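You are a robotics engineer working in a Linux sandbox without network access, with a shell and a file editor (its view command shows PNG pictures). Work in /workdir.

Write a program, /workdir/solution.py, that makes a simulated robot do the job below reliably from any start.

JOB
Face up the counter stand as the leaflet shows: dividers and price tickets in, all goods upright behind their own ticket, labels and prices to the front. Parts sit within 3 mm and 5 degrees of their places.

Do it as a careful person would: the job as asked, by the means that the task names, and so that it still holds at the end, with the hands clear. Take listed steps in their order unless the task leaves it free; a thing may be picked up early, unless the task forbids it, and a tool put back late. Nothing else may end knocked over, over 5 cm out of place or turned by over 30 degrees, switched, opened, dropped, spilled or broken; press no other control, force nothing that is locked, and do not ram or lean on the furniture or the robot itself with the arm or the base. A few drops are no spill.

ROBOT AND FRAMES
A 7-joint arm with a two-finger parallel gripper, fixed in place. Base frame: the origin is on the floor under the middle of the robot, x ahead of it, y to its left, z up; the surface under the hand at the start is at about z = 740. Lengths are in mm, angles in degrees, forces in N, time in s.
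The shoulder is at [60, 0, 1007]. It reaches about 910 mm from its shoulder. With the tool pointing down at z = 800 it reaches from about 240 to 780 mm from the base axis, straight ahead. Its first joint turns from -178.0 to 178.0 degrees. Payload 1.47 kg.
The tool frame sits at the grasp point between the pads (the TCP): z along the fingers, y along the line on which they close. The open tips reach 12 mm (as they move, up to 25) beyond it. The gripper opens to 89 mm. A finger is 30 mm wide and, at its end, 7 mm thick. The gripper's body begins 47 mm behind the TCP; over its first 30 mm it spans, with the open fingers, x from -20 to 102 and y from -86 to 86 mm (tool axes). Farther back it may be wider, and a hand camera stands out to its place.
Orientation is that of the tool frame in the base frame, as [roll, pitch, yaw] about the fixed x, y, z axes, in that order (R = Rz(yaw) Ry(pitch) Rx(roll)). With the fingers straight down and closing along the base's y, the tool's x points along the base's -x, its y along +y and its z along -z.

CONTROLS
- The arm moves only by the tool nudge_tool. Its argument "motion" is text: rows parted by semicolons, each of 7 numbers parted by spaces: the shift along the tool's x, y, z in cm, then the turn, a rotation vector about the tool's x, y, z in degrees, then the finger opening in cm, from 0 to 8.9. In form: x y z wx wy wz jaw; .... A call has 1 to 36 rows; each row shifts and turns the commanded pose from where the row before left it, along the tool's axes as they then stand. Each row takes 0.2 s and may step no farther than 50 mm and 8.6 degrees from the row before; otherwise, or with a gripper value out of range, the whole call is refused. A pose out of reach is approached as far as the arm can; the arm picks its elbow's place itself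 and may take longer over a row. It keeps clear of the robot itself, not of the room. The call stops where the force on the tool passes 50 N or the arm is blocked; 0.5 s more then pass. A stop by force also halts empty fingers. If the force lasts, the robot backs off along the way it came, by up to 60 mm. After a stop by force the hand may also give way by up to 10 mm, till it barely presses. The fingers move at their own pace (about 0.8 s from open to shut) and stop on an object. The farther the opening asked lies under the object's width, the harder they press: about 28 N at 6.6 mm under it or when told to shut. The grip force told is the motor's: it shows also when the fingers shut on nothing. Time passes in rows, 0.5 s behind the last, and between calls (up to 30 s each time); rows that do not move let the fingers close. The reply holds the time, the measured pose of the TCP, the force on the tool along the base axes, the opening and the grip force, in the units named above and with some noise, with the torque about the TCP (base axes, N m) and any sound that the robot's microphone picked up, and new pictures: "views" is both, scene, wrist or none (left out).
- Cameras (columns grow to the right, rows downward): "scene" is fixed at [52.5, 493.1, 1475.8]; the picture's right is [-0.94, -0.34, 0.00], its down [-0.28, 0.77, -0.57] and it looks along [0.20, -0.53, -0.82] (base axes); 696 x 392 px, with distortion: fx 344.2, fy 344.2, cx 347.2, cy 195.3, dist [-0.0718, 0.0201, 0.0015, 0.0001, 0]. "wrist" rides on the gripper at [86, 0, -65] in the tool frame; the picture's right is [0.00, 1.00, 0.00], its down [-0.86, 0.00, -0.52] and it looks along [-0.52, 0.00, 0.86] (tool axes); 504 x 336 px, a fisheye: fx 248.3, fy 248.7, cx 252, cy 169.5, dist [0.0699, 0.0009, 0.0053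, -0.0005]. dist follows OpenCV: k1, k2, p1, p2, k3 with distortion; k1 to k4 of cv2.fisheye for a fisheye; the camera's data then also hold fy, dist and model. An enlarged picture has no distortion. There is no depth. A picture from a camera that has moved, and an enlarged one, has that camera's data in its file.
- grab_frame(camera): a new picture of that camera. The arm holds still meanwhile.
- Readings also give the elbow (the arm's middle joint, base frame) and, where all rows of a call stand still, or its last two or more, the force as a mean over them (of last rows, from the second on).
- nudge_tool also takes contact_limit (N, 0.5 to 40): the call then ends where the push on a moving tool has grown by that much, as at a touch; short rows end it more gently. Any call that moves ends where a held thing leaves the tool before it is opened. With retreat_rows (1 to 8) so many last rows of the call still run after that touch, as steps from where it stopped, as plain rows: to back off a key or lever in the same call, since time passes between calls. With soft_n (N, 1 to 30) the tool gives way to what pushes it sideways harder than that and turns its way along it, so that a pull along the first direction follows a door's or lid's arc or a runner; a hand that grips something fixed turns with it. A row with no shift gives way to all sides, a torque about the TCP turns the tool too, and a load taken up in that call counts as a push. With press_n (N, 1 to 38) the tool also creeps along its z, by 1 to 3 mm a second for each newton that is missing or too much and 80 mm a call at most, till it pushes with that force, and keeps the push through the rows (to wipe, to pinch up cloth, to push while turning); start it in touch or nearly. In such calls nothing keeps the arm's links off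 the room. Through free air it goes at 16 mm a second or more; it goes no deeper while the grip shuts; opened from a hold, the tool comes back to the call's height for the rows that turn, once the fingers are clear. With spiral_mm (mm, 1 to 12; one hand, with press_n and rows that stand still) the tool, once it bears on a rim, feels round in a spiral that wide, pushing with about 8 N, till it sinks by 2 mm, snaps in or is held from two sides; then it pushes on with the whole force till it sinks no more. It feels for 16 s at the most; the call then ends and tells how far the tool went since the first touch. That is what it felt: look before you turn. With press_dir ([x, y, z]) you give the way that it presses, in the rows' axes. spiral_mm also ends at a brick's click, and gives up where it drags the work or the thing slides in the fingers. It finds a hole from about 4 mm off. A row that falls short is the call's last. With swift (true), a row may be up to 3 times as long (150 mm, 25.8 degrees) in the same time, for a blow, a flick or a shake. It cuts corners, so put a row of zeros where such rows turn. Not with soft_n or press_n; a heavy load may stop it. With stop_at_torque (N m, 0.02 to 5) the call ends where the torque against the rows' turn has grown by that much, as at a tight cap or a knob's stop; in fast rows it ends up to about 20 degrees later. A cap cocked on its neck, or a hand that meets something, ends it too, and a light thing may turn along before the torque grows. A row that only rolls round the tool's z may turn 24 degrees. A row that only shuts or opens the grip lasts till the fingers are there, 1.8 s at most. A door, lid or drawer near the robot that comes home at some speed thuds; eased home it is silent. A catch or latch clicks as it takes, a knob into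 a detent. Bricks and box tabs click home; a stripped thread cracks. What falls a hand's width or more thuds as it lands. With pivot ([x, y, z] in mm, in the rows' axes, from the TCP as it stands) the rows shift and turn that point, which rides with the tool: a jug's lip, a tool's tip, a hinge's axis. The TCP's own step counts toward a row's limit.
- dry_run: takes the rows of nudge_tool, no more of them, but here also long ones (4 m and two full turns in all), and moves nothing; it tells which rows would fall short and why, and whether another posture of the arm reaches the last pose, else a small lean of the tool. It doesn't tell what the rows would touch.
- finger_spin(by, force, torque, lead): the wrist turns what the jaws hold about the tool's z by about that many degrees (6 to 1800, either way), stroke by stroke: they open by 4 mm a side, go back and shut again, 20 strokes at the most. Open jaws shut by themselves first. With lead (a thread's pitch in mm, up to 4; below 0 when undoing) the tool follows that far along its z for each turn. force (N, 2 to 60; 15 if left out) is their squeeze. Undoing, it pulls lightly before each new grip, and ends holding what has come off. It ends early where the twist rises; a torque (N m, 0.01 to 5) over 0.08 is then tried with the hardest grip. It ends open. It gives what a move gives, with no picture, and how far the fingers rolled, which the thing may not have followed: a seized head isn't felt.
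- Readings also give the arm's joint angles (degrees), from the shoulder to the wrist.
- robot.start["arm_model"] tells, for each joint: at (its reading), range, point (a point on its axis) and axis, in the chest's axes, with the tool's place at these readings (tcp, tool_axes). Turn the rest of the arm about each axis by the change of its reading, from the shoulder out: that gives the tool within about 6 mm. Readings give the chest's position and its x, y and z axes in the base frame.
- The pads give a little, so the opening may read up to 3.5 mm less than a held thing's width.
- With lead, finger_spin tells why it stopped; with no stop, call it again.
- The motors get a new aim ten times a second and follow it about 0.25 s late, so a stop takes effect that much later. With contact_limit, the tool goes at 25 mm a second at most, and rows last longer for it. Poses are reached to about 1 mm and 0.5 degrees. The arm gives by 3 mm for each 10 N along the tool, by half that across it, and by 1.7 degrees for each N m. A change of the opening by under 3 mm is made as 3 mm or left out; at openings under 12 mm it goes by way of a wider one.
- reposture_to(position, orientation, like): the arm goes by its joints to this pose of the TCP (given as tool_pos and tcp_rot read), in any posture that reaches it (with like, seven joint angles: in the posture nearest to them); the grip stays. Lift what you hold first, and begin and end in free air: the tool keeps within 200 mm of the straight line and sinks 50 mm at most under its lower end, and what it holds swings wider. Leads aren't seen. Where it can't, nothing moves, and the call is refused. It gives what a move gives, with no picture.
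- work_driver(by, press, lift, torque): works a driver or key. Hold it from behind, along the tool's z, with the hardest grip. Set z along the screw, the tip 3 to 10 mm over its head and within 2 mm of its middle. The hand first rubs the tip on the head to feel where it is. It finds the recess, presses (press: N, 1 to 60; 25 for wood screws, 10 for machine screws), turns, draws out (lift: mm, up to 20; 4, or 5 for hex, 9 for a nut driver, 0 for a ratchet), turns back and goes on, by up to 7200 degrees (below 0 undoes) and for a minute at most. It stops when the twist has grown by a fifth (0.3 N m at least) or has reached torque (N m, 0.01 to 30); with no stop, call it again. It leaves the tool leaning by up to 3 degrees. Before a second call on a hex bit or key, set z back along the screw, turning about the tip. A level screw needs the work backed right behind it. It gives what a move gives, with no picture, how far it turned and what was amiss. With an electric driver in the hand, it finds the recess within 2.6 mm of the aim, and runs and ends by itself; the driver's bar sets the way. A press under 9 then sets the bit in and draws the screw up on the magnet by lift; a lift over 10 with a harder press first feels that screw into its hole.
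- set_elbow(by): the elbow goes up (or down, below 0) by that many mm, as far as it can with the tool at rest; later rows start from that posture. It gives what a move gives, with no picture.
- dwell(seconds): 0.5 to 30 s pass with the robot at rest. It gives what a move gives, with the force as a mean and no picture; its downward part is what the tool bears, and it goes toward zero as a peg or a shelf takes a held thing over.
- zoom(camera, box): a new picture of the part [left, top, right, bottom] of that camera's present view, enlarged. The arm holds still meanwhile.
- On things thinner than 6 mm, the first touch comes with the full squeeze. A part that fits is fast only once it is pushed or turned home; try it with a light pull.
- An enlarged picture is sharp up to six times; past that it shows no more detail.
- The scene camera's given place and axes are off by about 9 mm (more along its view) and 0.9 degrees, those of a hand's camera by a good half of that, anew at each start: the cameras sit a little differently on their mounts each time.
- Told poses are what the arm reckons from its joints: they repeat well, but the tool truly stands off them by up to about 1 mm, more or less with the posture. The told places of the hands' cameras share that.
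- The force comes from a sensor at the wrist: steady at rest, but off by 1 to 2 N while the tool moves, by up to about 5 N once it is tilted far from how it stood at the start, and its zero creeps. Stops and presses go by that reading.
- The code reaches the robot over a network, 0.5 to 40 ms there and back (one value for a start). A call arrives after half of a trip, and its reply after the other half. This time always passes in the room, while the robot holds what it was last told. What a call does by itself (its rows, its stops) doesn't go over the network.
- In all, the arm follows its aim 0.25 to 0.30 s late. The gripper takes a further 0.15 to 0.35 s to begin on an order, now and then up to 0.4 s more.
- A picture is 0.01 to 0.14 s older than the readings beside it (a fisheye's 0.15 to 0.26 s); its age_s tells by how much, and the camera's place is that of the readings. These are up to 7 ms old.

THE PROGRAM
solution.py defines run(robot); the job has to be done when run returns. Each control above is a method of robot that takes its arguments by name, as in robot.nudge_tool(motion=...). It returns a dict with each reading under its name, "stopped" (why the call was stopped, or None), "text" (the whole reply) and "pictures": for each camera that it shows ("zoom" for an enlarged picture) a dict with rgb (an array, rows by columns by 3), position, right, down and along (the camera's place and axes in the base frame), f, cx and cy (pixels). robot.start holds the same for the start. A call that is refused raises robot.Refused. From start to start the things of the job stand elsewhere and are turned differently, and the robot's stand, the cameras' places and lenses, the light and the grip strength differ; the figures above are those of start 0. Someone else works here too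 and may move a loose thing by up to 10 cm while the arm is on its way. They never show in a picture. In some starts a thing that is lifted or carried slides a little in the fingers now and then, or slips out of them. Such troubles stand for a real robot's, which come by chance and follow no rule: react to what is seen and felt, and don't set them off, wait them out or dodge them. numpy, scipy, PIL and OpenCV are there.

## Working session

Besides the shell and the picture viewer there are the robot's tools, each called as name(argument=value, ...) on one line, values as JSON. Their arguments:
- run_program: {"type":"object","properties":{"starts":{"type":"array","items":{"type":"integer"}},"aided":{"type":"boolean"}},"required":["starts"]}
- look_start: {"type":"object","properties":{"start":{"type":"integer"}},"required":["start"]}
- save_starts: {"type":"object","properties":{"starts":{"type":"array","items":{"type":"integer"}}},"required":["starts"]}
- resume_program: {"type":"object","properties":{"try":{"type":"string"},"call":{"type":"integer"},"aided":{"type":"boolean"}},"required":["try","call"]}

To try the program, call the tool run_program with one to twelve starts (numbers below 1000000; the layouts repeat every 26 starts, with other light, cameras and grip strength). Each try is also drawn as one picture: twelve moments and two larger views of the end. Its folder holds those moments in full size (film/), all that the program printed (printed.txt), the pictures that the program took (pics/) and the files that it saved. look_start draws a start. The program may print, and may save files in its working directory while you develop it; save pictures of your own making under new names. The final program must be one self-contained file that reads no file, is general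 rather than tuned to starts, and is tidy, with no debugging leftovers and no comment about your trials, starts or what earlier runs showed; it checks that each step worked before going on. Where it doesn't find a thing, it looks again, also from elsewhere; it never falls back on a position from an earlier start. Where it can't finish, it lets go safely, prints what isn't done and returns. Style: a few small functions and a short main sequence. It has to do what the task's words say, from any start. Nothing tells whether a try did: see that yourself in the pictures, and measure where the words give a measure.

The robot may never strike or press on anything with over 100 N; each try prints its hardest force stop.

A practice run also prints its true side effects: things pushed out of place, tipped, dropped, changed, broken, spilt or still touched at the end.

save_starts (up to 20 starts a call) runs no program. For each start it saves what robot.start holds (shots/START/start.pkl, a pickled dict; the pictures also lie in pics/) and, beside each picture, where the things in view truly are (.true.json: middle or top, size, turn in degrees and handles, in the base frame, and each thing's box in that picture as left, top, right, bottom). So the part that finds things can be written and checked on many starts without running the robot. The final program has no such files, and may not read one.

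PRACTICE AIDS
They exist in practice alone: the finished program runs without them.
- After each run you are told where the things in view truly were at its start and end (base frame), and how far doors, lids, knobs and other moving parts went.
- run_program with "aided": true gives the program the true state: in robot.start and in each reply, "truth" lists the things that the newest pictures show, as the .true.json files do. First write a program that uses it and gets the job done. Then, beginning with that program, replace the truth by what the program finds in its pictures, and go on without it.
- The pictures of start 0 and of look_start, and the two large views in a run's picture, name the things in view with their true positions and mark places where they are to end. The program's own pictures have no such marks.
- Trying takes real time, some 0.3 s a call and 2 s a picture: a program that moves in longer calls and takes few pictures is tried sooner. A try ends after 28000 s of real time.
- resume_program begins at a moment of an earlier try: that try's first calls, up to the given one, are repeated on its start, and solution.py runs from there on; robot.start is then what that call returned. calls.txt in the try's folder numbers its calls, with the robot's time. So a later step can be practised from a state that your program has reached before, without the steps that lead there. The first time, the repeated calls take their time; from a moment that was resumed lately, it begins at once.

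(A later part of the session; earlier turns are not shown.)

View /workdir/dev/a.png

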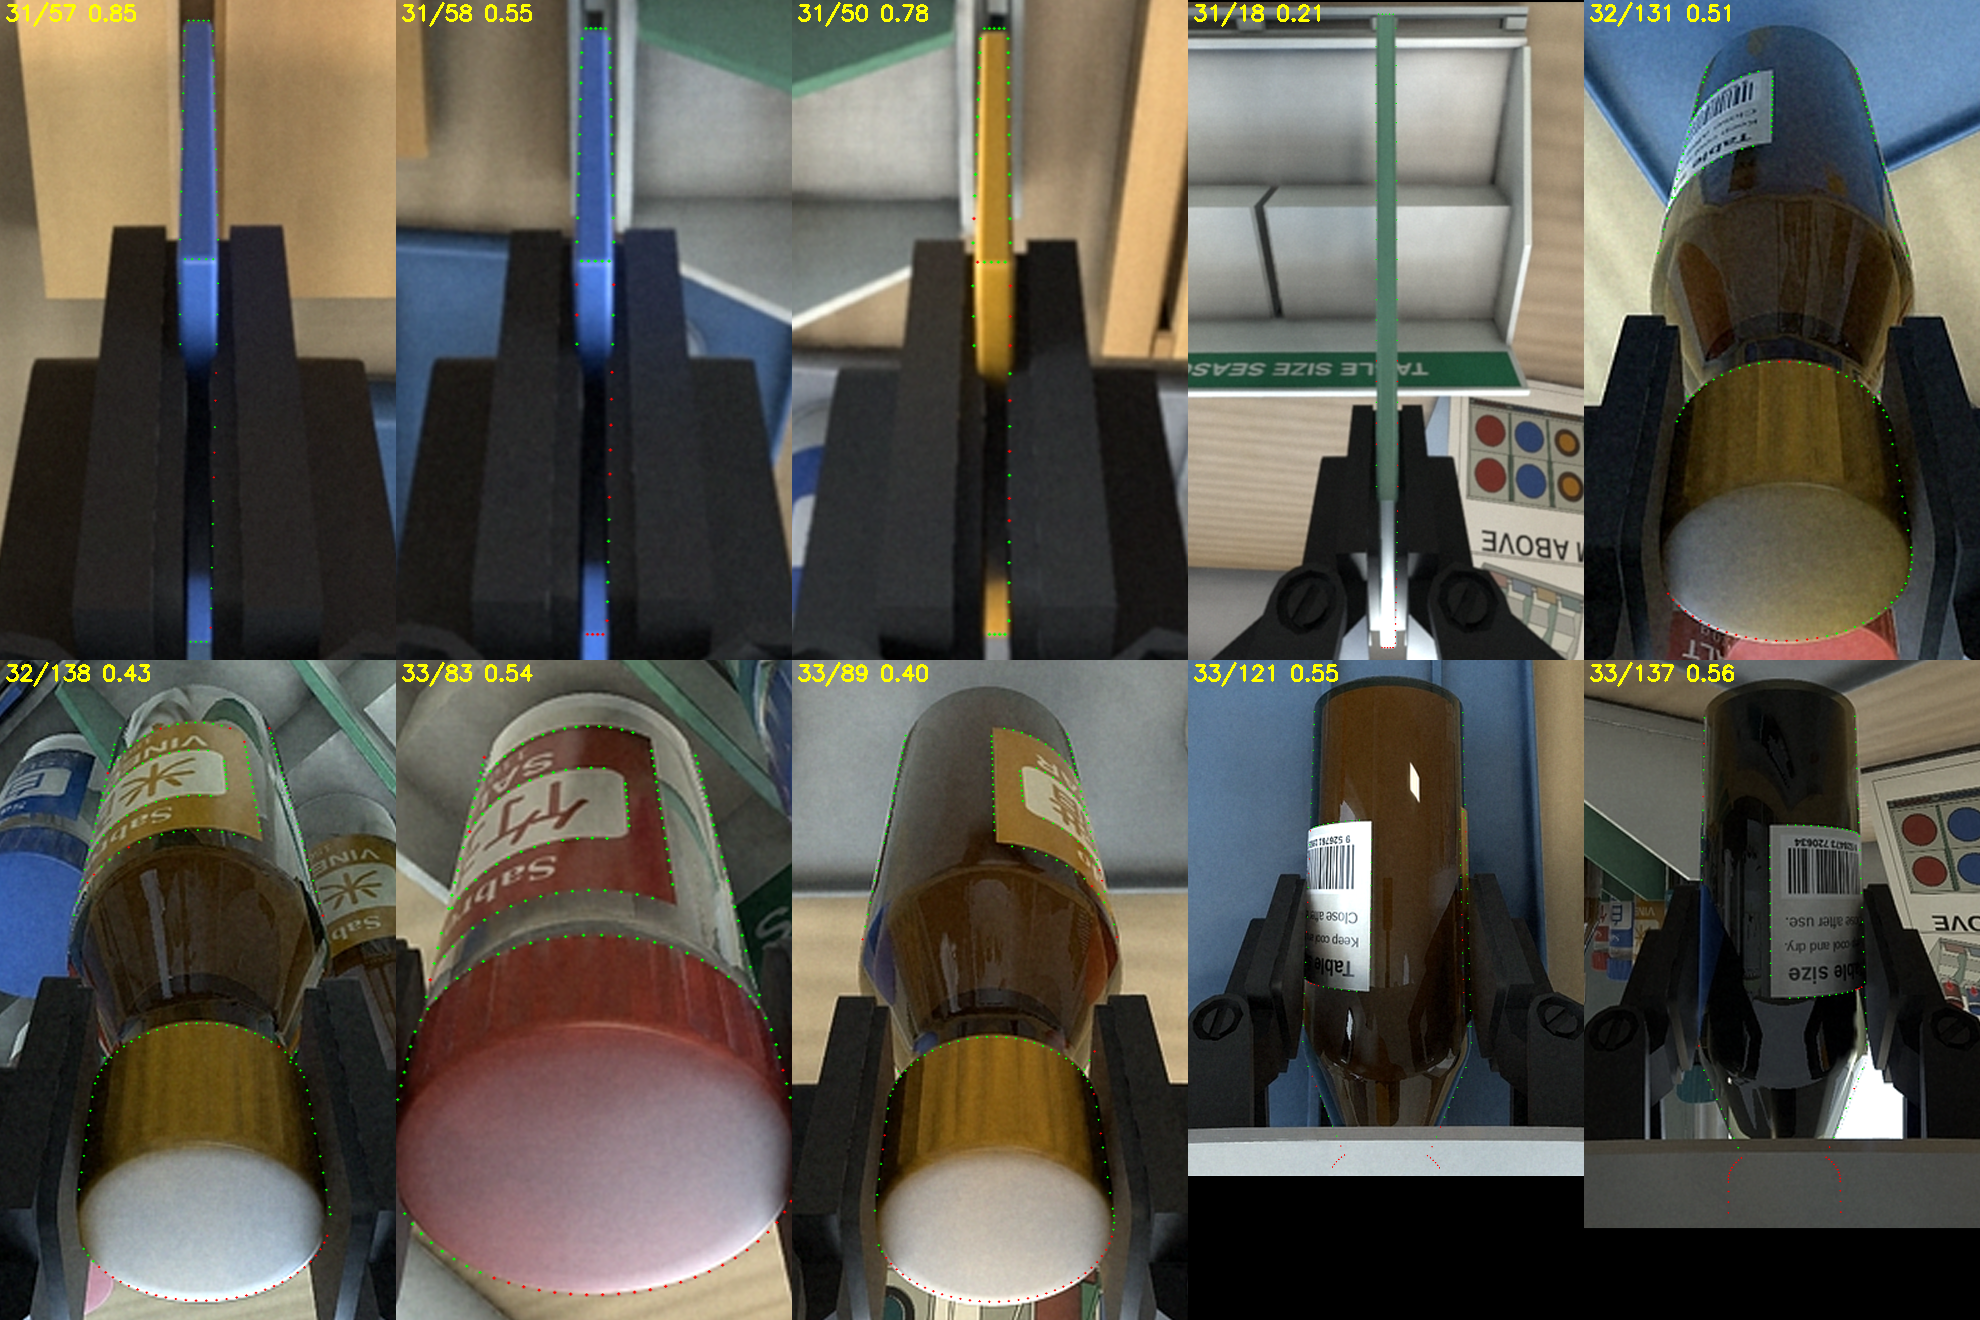

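```bash
cd /workdir/dev; wc -l src/*.py; cat src/a_geom.py src/b_view.py src/c_arm.py
```

```text
  158 src/a_geom.py
  179 src/b_view.py
  197 src/c_arm.py
  192 src/d_kinds.py
  180 src/e_find.py
  119 src/f_move.py
   86 src/g_survey.py
  214 src/h_hand.py
  110 src/i_job.py
 1435 total
import collections
import contextlib
import dataclasses
import functools
import itertools

import cv2
import numpy as np
from scipy import ndimage, optimize, spatial
from scipy.spatial.transform import Rotation

# ---------------------------------------------------------------- geometry

X, Y, Z = np.eye(3)
inverse = np.linalg.inv


def unit(v):
    v = np.asarray(v, float)
    return v / np.maximum(np.linalg.norm(v, axis=-1, keepdims=True), 1e-9)


def frame(origin=(0, 0, 0), axes=None):
    pose = np.eye(4)
    pose[:3, 3] = origin
    if axes is not None:
        pose[:3, :3] = axes
    return pose


def turn(axis, degrees):
    return frame(axes=cv2.Rodrigues(np.radians(degrees) * np.asarray(axis, float))[0])


def flat(x, y, z, yaw):
    return frame((x, y, z)) @ turn(Z, yaw)


def small(step):
    """The pose for a shift (mm) and a rotation vector (degrees)."""
    return frame(step[:3], cv2.Rodrigues(np.radians(step[3:6]))[0])


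def step_between(a, b):
    """The shift and rotation vector, in the axes of pose a, that lead to pose b."""
    change = inverse(a) @ b
    return np.r_[change[:3, 3], Rotation.from_matrix(change[:3, :3]).as_rotvec(degrees=True)]


def apart(a, b):
    """Distance (mm) and angle (degrees) between two poses."""
    step = step_between(a, b)
    return np.linalg.norm(step[:3]), np.linalg.norm(step[3:])


def put(pose, points):
    """Points given in a pose's axes, in the axes that the pose is given in."""
    return np.asarray(points, float) @ pose[:3, :3].T + pose[:3, 3]


def put_each(poses, points):
    return points @ poses[:, :3, :3].transpose(0, 2, 1) + poses[:, None, :3, 3]


def heading(vector):
    return np.degrees(np.arctan2(vector[1], vector[0]))


def toward(degrees):
    angle = np.radians(degrees)
    return np.stack([np.cos(angle), np.sin(angle), 0 * angle], -1)


def wrap(degrees):
    return (degrees + 180) % 360 - 180


def grid(*axes):
    return np.stack(np.meshgrid(*axes, indexing="ij"), -1).reshape(-1, len(axes)).astype(float)


def row_of_points(a, b, *extras):
    """Rows for points from a to b: the place, the direction from a to b, and the extras."""
    a, b = np.asarray(a, float), np.asarray(b, float)
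    length = np.linalg.norm(b - a)
    count = int(np.clip(length ** 0.7, 1 if length < 2.7 else 5, 24))
    points = a + np.outer((np.arange(count) + 0.75) / (count + 0.5), b - a)
    return np.c_[points, np.tile(np.concatenate([unit(b - a), *extras]), (count, 1))]


class Solid:
    """A convex body, given by its corners."""

    def __init__(self, corners):
        hull = spatial.ConvexHull(np.asarray(corners, float))
        self.triangles = hull.points[hull.simplices]
        self.planes = np.unique(hull.equations.round(5), axis=0)
        self.hull = hull

    def rims(self):
        """Rows for points along the edges: place, direction, and the normals of the two faces that meet."""
        rows, normals = [], self.hull.equations[:, :3]
        for face, (corners, neighbours) in enumerate(zip(self.triangles, self.hull.neighbors)):
            for k, other in enumerate(neighbours):
                if other > face and normals[face] @ normals[other] < 0.9999:
                    rows.append(row_of_points(corners[k - 1], corners[k - 2], normals[face], normals[other]))
        return np.concatenate(rows)

    @functools.cache
    def skin(self, spacing):
        """Points spread over the surface."""
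        points = []
        for corners in self.triangles:
            steps = int(np.ptp(corners, axis=0).max() / spacing * 1.5) + 1
            mix = grid(range(steps + 1), range(steps + 1)) / steps
            points.append(np.c_[mix, 1 - mix.sum(1)][mix.sum(1) < 1.001] @ corners)
        points = np.concatenate([self.triangles.reshape(-1, 3)] + points)
        return points[np.unique((points / spacing).round(), axis=0, return_index=True)[1]]

    def depth(self, points):
        """How far the points lie outside of the body (below zero: inside)."""
        return (points @ self.planes[:, :3].T + self.planes[:, 3]).max(-1)

    def hides(self, points, eye, grow):
        """Whether the body, grown by a margin, stands between each point and the eye."""
        start = points @ self.planes[:, :3].T + self.planes[:, 3] - grow
        end = self.planes[:, :3] @ eye + self.planes[:, 3] - grow
        cross = start / np.where(np.abs(start - end) < 1e-9, 1e-9, start - end)
        enter = np.where((start > 0) & (end <= 0), cross, 0).max(1)
        leave = np.where((start <= 0) & (end > 0), cross, 1).min(1)
        return (enter < leave) & ~((start > 0) & (end > 0)).any(1)


def box(xs, ys, zs):
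    return Solid(grid(xs, ys, zs))


def slab(xs, outline):
    """A prism along x with an outline of (y, z) corners."""
    return Solid([(x, y, z) for x in xs for y, z in outline])


def lathe(outline, step=20):
    """A convex body of revolution about z with an outline of (radius, z) corners."""
    return Solid([r * way + z * Z for r, z in outline for way in toward(np.arange(0, 360, step))])


def clearance(points, bodies):
    """For each set of points, its least distance (up to 40 mm) from the (pose, solids) bodies."""
    least = np.full(points.shape[:-1], 40.0)
    for pose, solids in bodies:
        local = put(inverse(pose), points)
        corners = np.concatenate([solid.triangles.reshape(-1, 3) for solid in solids])
        near = ((local > corners.min(0) - 40) & (local < corners.max(0) + 40)).all(-1)
        for solid in solids if near.any() else ():
            least[near] = np.minimum(least[near], solid.depth(local[near]))
    return least.min(-1)
# ---------------------------------------------------------------- pictures

CAMERA = frame((86.2, -0.2, -64.4), np.c_[Y, unit((-0.8558, 0, -0.5173)), unit((-0.5173, 0, 0.8558))])


class View:
    """A picture of the hand's camera. `told` is the camera's pose as the robot reports it."""

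    def __init__(self, picture, mount, gap):
        rgb = picture["rgb"].astype(np.float32)
        self.log = np.log(cv2.GaussianBlur(rgb, (0, 0), 0.7) + 0.06 * rgb.mean() + 1)
        self.size = np.array(rgb.shape[1::-1])
        self.f = np.array([picture["f"], picture.get("fy", picture["f"])])
        self.centre = np.array([picture["cx"], picture["cy"]])
        self.dist = picture.get("dist")
        axes = Rotation.from_matrix(np.c_[picture["right"], picture["down"], picture["along"]])
        self.told = frame(picture["position"], axes.as_matrix())
        self.tool = self.told @ inverse(CAMERA)
        self.camera = self.told @ mount
        self.gap = gap

    @property
    def eye(self):
        return self.camera[:3, 3]

    def standing_out(self):
        """For each pixel, from 0 to 1, how much it differs from its wider surroundings."""
        around = cv2.medianBlur(np.clip(self.log * 45, 0, 255).astype(np.uint8), 2 * int(min(self.f[0] / 7, 120)) + 1)
        return np.clip(np.linalg.norm(self.log - around / 45, axis=2) / 0.25, 0, 1)

    def pixels(self, points, camera=None):
        local = put(inverse(self.camera if camera is None else camera), points)
        if self.dist is None:
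            return local[..., :2] / np.maximum(local[..., 2:], 1e-3) * self.f + self.centre
        radius = np.linalg.norm(local[..., :2], axis=-1, keepdims=True) + 1e-9
        angle = np.minimum(np.arctan2(radius, local[..., 2:]), 1.6)
        bent = angle * np.polyval([*self.dist[::-1], 1], angle ** 2)
        return local[..., :2] / radius * bent * self.f + self.centre

    def inside(self, pixels, border=2):
        return ((pixels >= border) & (pixels <= self.size - 1 - border)).all(-1)

    def px_per_mm(self, points):
        return self.f[0] / np.linalg.norm(points - self.eye, axis=-1)


def sample(image, pixels):
    """The image's values at an array of pixel positions."""
    rows = pixels.reshape(-1, 2).astype(np.float32)
    padded = np.zeros((-(-len(rows) // 1024) * 1024 or 1024, 2), np.float32)
    padded[:len(rows)] = rows
    values = cv2.remap(image, padded.reshape(-1, 1024, 2), None, cv2.INTER_LINEAR,
                       borderMode=cv2.BORDER_REPLICATE)
    return values.reshape(len(padded), -1)[:len(rows)].reshape(pixels.shape[:-1] + image.shape[2:])


def hidden(points, eye, bodies, grow):
    """Which points are out of sight behind any of the (pose, solids) bodies."""
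    near = points + unit(eye - points) * 0.7
    out = np.zeros(len(points), bool)
    for pose, solids in bodies:
        back = inverse(pose)
        local, local_eye = put(back, near), put(back, eye)
        for solid in solids:
            out |= solid.hides(local, local_eye, grow)
    return out


# ---------------------------------------------------------------- fitting models to edges
# An edge point is a row of 12 numbers: its place, the edge's direction, a direction across the edge,
# and how the colour changes that way (zeros where any change will do).

ANY, LIGHTER, DARKER = np.zeros(3), np.ones(3), -np.ones(3)


def edge(a, b, across, change):
    return row_of_points(a, b, across, unit(change))


def outline(solid, eye, change, creases=True):
    """The edges that a convex solid shows; `change` is the colour's change outward at its silhouette."""
    rims = solid.rims
    first, second = ((unit(eye - rims[:, :3]) * rims[:, k:k + 3]).sum(1) > 0.07 for k in (6, 9))
    sharp = creases & ((rims[:, 6:9] * rims[:, 9:]).sum(1) < 0.7)
    rows = np.c_[rims[:, :6], unit(rims[:, 6:9] + rims[:, 9:]), np.outer(first != second, unit(change))]
    return rows[(first != second) | (first & sharp)]


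def mirrored(edges):
    return np.r_[edges, edges * np.r_[np.tile([-1, 1, 1], 3), np.ones(3)]]


def edge_strength(view, pixels, normal, offsets, change):
    """How strongly the picture shows each edge at offsets (pixels) along its normal."""
    line = pixels[:, None] + offsets[..., None] * normal[:, None]
    along = normal[:, None, ::-1] * (1, -1)
    half = np.maximum(offsets[:, 1] - offsets[:, 0], 1.0)[:, None, None] * normal[:, None]
    slope = np.mean([sample(view.log, line + half + k * along) - sample(view.log, line - half + k * along)
                     for k in (-3, -1, 1, 3)], 0)
    signed = np.where(change.any(1)[:, None], (slope * change[:, None]).sum(2), np.inf)
    return np.minimum(2 * signed, np.linalg.norm(slope, axis=2)) * view.inside(line, 3)


def probe(view, edges, pose, nudged, reach):
    """Look across the edges, `reach` mm each way.

    Returns for each edge point the offsets looked at (mm), the edge's strength there,
    and how far the edge shifts when the pose changes to each of the nudged ones."""
    points = put(pose, edges[:, :3])
    pixels, scale = view.pixels(points), view.px_per_mm(points)[:, None]
    normal = unit(view.pixels(put(pose, edges[:, :3] + 0.2 * edges[:, 3:6])) - pixels)[:, ::-1] * (1, -1)
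    across = view.pixels(put(pose, edges[:, :3] + 0.2 * edges[:, 6:9])) - pixels
    normal *= np.where((normal * across).sum(1) < 0, -1, 1)[:, None]
    offsets = np.maximum(reach, 2.7 / scale) * np.linspace(-1, 1, 41)
    shifts = ((view.pixels(put_each(nudged, edges[:, :3])) - pixels) * normal).sum(2).T / scale
    return offsets, edge_strength(view, pixels, normal, offsets * scale, edges[:, 9:]), shifts


def vote(offsets, strength, slopes, spread, reach):
    """Of many steps tried, the one that lays the most edges on edges of the picture."""
    sizes = np.minimum(spread, 0.8 * reach / (np.percentile(np.abs(slopes), 80, axis=0) + 1e-6))
    tries = np.random.default_rng(0).uniform(-1, 1, (5000, len(sizes)))
    merit = ndimage.maximum_filter1d(np.sqrt(np.clip(strength - 0.03, 0, 0.3)), 3, axis=1)
    merit = np.pad(ndimage.gaussian_filter1d(merit, 1.0, axis=1), ((0, 0), (1, 1)), "mean")
    rows = np.arange(0, len(slopes), len(slopes) // 400 + 1)
    index = np.clip((tries * sizes) @ slopes[rows].T / offsets[rows, -1] * 20 + 21.5, 0, 42).astype(int)
    return sizes * tries[(merit[rows, index].mean(1) * (1 - 0.1 * (tries ** 2).mean(1))).argmax()]


def peaks(offsets, strength):
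    """The offset of the likeliest edge in each row, and a weight from 0 to 1."""
    inner = strength[:, 1:-1]
    tops = (inner >= strength[:, :-2]) & (inner > strength[:, 2:]) & (inner > 0.04)
    merit = tops * np.sqrt(np.abs(inner)) * (1 - 0.5 * np.linspace(-1, 1, inner.shape[1]) ** 2)
    rows, best = np.arange(len(inner)), merit.argmax(1) + 1
    before, here, after = (strength[rows, best + k] for k in (-1, 0, 1))
    between = np.clip(0.5 * (before - after) / np.minimum(before + after - 2 * here, -1e-6), -0.5, 0.5)
    return offsets[rows, best] + between * offsets[:, -1] / 20, np.clip(here / 0.2, 0, 1) * tops.any(1)


def settle(miss, weight, slopes, state, spread, scale):
    """The step that best takes up the misses (mm), and what is left of them. Outliers count for little.

    Blur makes all things look a little thicker or thinner, which is solved for on the side."""
    slopes, state, spread = np.c_[slopes, scale], np.r_[state, 0], np.r_[spread, 2]
    trust = min(1.0, 100 / max(weight.sum(), 1)) / np.maximum(scale, 0.3) ** 2
    step = np.zeros(len(state))
    for _ in range(6):
        pull = trust * weight / (1 + ((miss - slopes @ step) / scale) ** 2)
        normal = slopes.T @ (slopes * pull[:, None]) + np.diag((spread / 2) ** -2.0)
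        step = np.linalg.solve(normal, slopes.T @ (pull * miss) - state / (spread / 2) ** 2)
    return step[:-1], miss - slopes @ step


def align(edges_in, views, poses_for, spread, reach):
    """Fit unknowns, each within about its spread, so that a model's edges lie on those of the pictures.

    poses_for(unknowns) gives the model's pose for each view and edges_in(view, pose) its edges in sight.
    The first three unknowns are a shift. Returns them all, and the support: the share of the edges
    that bear the shift out, along its worst axis."""
    spread, state = np.asarray(spread, float), np.zeros(len(spread))
    for reach in [r for r in (reach, reach / 2.5) if r > 2.5] + [2.5, 1.5, 1.0, 0.8]:
        nudged = np.array([poses_for(state + 0.01 * d) for d in np.eye(len(state))])
        probes = [probe(view, edges, pose, nudged[:, i], reach)
                  for i, (view, pose) in enumerate(zip(views, poses_for(state)))
                  if len(edges := edges_in(view, pose))]
        if sum(len(found[0]) for found in probes) < 12:
            return state, 0.0
        offsets, strength, shifts = map(np.concatenate, zip(*probes))
        miss, weight = peaks(offsets, strength)
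        if reach > 2.5:
            state = state + vote(offsets, strength, shifts / 0.01, spread, reach)
        else:
            step, miss = settle(miss, weight, shifts / 0.01, state, spread, offsets[:, -1] / 4)
            state = state + step
    found = (weight > 0.25) & (np.abs(miss) < offsets[:, -1] * 0.45)
    bearing = (shifts[:, :3 if spread[2] > 2.9 else 2] / 0.01) ** 2 + 6 / len(found)
    return state, (found @ bearing / bearing.sum(0)).min()
# ---------------------------------------------------------------- the arm

OPEN = 89.0
HAND_BODY = [Solid(np.r_[grid((-22, 22), (-53, 53), [-47]), grid((-36, 36), (-53, 53), (-90, -150))]),
             box((-62, -30), (-25, 25), (-133, -82)),
             lathe([(50, -150), (50, -300)]),
             Solid(np.r_[grid((77, 102), (-15, 15), [-52]), grid((75, 118), (-15, 15), (-75, -110))]),
             box((30, 90), (-6, 6), (-150, -95))]


class Trouble(Exception):
    """A step did not work out; the job goes on from a new look at things."""


class Lost(Trouble):
    """A thing is not where it was thought to be."""

    def __init__(self, thing):
        super().__init__(f"the {thing.kind.name} is not where it was")
        self.thing = thing


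class Missing(Trouble):
    """A thing was looked for everywhere in vain."""


def tip_reach(gap):
    """How far the finger tips reach beyond the TCP at this opening."""
    return np.sqrt(55 ** 2 - (gap / 2 - 10) ** 2) - 29.8


@functools.cache
def fingers(gap):
    """The fingers and their links at an opening, in the tool's axes."""
    pad, tip = gap / 2, tip_reach(gap)
    elbow = (53 + 0.4 * gap, -36 - 0.0042 * gap ** 2)
    outlines = [(15.5, [(pad, tip), (pad + 7, tip), (pad + 7, tip - 40), (pad, tip - 40)]),
                (12, [(pad + 7, tip - 8), (pad + 14, tip - 8), (pad + 17, tip - 55), (pad + 3, tip - 55)]),
                (15, [(pad + 17, tip - 44), elbow, (elbow[0], elbow[1] - 14), (20, -60), (pad + 3, tip - 44)])]
    return [slab((-half, half), [(side * y, z) for y, z in outline]) for half, outline in outlines for side in (1, -1)]


@functools.cache
def hand_points(gap):
    return np.concatenate([s.skin(7) for s in fingers(gap)] + [s.skin(16) for s in HAND_BODY])


def hand_pose(position, camera_side, lean=0.0):
    """The fingers point down, the camera is toward the heading `camera_side`, and the hand leans that way."""
    return flat(*position, camera_side) @ turn(X, 180) @ turn(Y, -lean)


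def look_pose(target, camera_side, lean, distance):
    """The tool's pose that has the camera look at a point, over the fingers, from a distance."""
    pose = hand_pose((0, 0, 0), camera_side, lean)
    return frame(target - put(pose @ CAMERA, unit((0, -0.12, 1)) * distance)) @ pose


class Kinematics:
    """Forward and inverse kinematics for many postures at once; angles in degrees."""

    def __init__(self, start):
        model, chest = start["arm_model"], np.array(start["chest axes"])
        self.rest, self.limits = np.array(model["at"]), np.array(model["range"])
        self.points = np.array(model["point"]) @ chest + start["chest position"]
        self.axes = unit(np.array(model["axis"]) @ chest)
        self.tool = measured_pose(start)
        self.shoulder = self.points[1]

    def forward(self, joints):
        """The tool's poses, and a point on each joint's axis with its direction."""
        pose = np.tile(np.eye(4), (len(joints), 1, 1))
        points, axes = [], []
        for point, axis, angle in zip(self.points, self.axes, np.radians(joints - self.rest).T):
            points.append(pose[:, :3, :3] @ point + pose[:, :3, 3])
            axes.append(pose[:, :3, :3] @ axis)
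            link = np.tile(np.eye(4), (len(joints), 1, 1))
            link[:, :3, :3] = Rotation.from_rotvec(np.outer(angle, axis)).as_matrix()
            link[:, :3, 3] = point - link[:, :3, :3] @ point
            pose = pose @ link
        return pose @ self.tool, np.stack(points, 1), np.stack(axes, 1)

    def solve(self, goals, near=None):
        """Elbow-up postures for the goals (reached from `near`, if given), and which of them are usable."""
        goals = np.asarray(goals).reshape(-1, 4, 4)
        joints = np.tile([0.0, 10, 0, 100, 0, 70, 0], (len(goals), 1))
        joints[:, 0] = heading((goals[:, :3, 3] - self.shoulder).T)
        joints[:, 6] = wrap(joints[:, 0] - heading(goals[:, :3, 1].T) - 90)
        if near is not None:
            joints[:] = near
        for count in range(36):
            poses, points, axes = self.forward(joints)
            twist = Rotation.from_matrix(goals[:, :3, :3] @ poses[:, :3, :3].transpose(0, 2, 1)).as_rotvec()
            miss = np.c_[(goals[:, :3, 3] - poses[:, :3, 3]) / 300, twist]
            slopes = np.concatenate([np.cross(axes, poses[:, None, :3, 3] - points) / 300, axes], 2)
            liking = np.zeros_like(joints)
            if near is None and count < 30:
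                liking[:, 2] = -0.25 * joints[:, 2]
                liking[:, 6] = -2.0 * (count > 8) * (joints[:, 6] - np.clip(joints[:, 6], -150, 150))
            wanted = miss - np.einsum("nji,nj->ni", slopes, np.radians(liking))
            gain = np.linalg.solve(slopes.transpose(0, 2, 1) @ slopes + 1e-3 * np.eye(6), wanted[..., None])
            step = liking + np.degrees(slopes @ gain)[..., 0]
            joints += step * np.minimum(1, 25 / (np.abs(step).max(1, keepdims=True) + 1e-9))
            joints[:, 3] = np.maximum(joints[:, 3], 30)
            if near is None:
                joints[:, 6] = wrap(joints[:, 6])
        free = ((joints > self.limits[:, 0] + 3) & (joints < self.limits[:, 1] - 3)).all(1)
        return joints, free & (np.abs(miss).max(1) < 2e-3) & (joints[:, 3] > 36) & (np.abs(joints[:, 5]) > 12)


def strain(joints):
    """How awkward postures are: a swung-out elbow, a stretched arm, or a wrist near its stops."""
    return (np.abs(joints[:, 2]) / 30 + np.maximum(np.abs(joints[:, 6]) - 150, 0) / 15
            + np.maximum(55 - joints[:, 3], 0) / 12 + np.maximum(joints[:, 3] - 155, 0) / 10
            + np.maximum(30 - joints[:, 5], 0) / 10 + np.maximum(np.abs(joints[:, 4]) - 90, 0) / 30)


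def measured_pose(reading):
    return frame(reading["tool_pos"], Rotation.from_euler("xyz", reading["tcp_rot"], degrees=True).as_matrix())


class Arm:
    """Moves the tool and takes pictures."""

    def __init__(self, robot):
        self.robot, self.reading = robot, robot.start
        self.kinematics = Kinematics(robot.start)
        self.jaw = OPEN
        self.mount = np.eye(4)
        self.wide = View(robot.start["pictures"]["wrist"], self.mount, self.gap)

    @property
    def pose(self):
        return measured_pose(self.reading)

    @property
    def gap(self):
        return round(self.reading["finger_gap"])

    @property
    def joints(self):
        return np.array(self.reading["joint angles"])

    @property
    def force(self):
        return np.array(self.reading["wrist_force"])

    def send(self, steps, **options):
        """Run steps (mm and degrees, in the tool's axes), then let the arm come to rest."""
        steps = list(steps) + [np.zeros(6)] * 2
        for first in range(0, len(steps), 36):
            rows = [np.r_[step[:3] / 10, step[3:], self.jaw / 10] for step in steps[first:first + 36]]
            motion = "; ".join(" ".join(f"{value:.4f}" for value in row) for row in rows)
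            self.reading = self.robot.nudge_tool(motion=motion, **options)
            if self.reading["stopped"]:
                return False
        return True

    def glide(self, *goals, stride=25.0, **options):
        """Go straight from pose to pose, `stride` mm a row. Returns whether nothing stopped the move."""
        stations = [self.pose]
        for goal in goals:
            start, whole = stations[-1], step_between(stations[-1], goal)
            count = int(max(np.linalg.norm(whole[:3]) / stride, np.linalg.norm(whole[3:]) / 6)) + 1
            stations += [start @ small(whole * k / count) for k in range(1, count + 1)]
        return self.send([step_between(a, b) for a, b in itertools.pairwise(stations)], **options)

    def set_jaw(self, opening):
        self.jaw = float(np.clip(opening, 0, OPEN))
        self.send([np.zeros(6)] * (3 + int(abs(self.jaw - self.gap) / 25)))

    def swing(self, joints, leg=50.0):
        """Go by the joints to a posture, in legs of so many degrees, or shorter ones where these are refused."""
        start = self.joints
        legs = int((np.abs(joints - start) * (1, 1, 1, 1, 1, 1, 0.62)).max() / leg) + 1
        for posture in np.linspace(start, joints, legs + 1)[1:]:
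            goal = self.kinematics.forward(posture[None])[0][0]
            try:
                self.reading = self.robot.reposture_to(
                    position=goal[:3, 3].tolist(), like=posture.tolist(),
                    orientation=Rotation.from_matrix(goal[:3, :3]).as_euler("xyz", degrees=True).tolist())
            except self.robot.Refused as refusal:
                if leg < 10:
                    raise Trouble(f"the arm refused a move: {refusal}")
                return self.swing(joints, leg / 2.5)
            if self.reading["stopped"]:
                raise Trouble(f"a move was stopped: {self.reading['stopped']}")

    def snap(self, points=None):
        """A picture of the whole view, or an enlarged one of the part that holds these points."""
        if points is None:
            return View(self.robot.grab_frame(camera="wrist")["pictures"]["wrist"], self.mount, self.gap)
        pixels = self.wide.pixels(points, self.pose @ CAMERA @ self.mount)
        size = self.wide.size
        low, high = np.clip(pixels.min(0) - 6, 0, size - 40), np.clip(pixels.max(0) + 6, 40, size)
        corners = np.r_[low, np.maximum(high, low + 40)].astype(int).tolist()
        return View(self.robot.zoom(camera="wrist", box=corners)["pictures"]["zoom"], self.mount, self.gap)
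```

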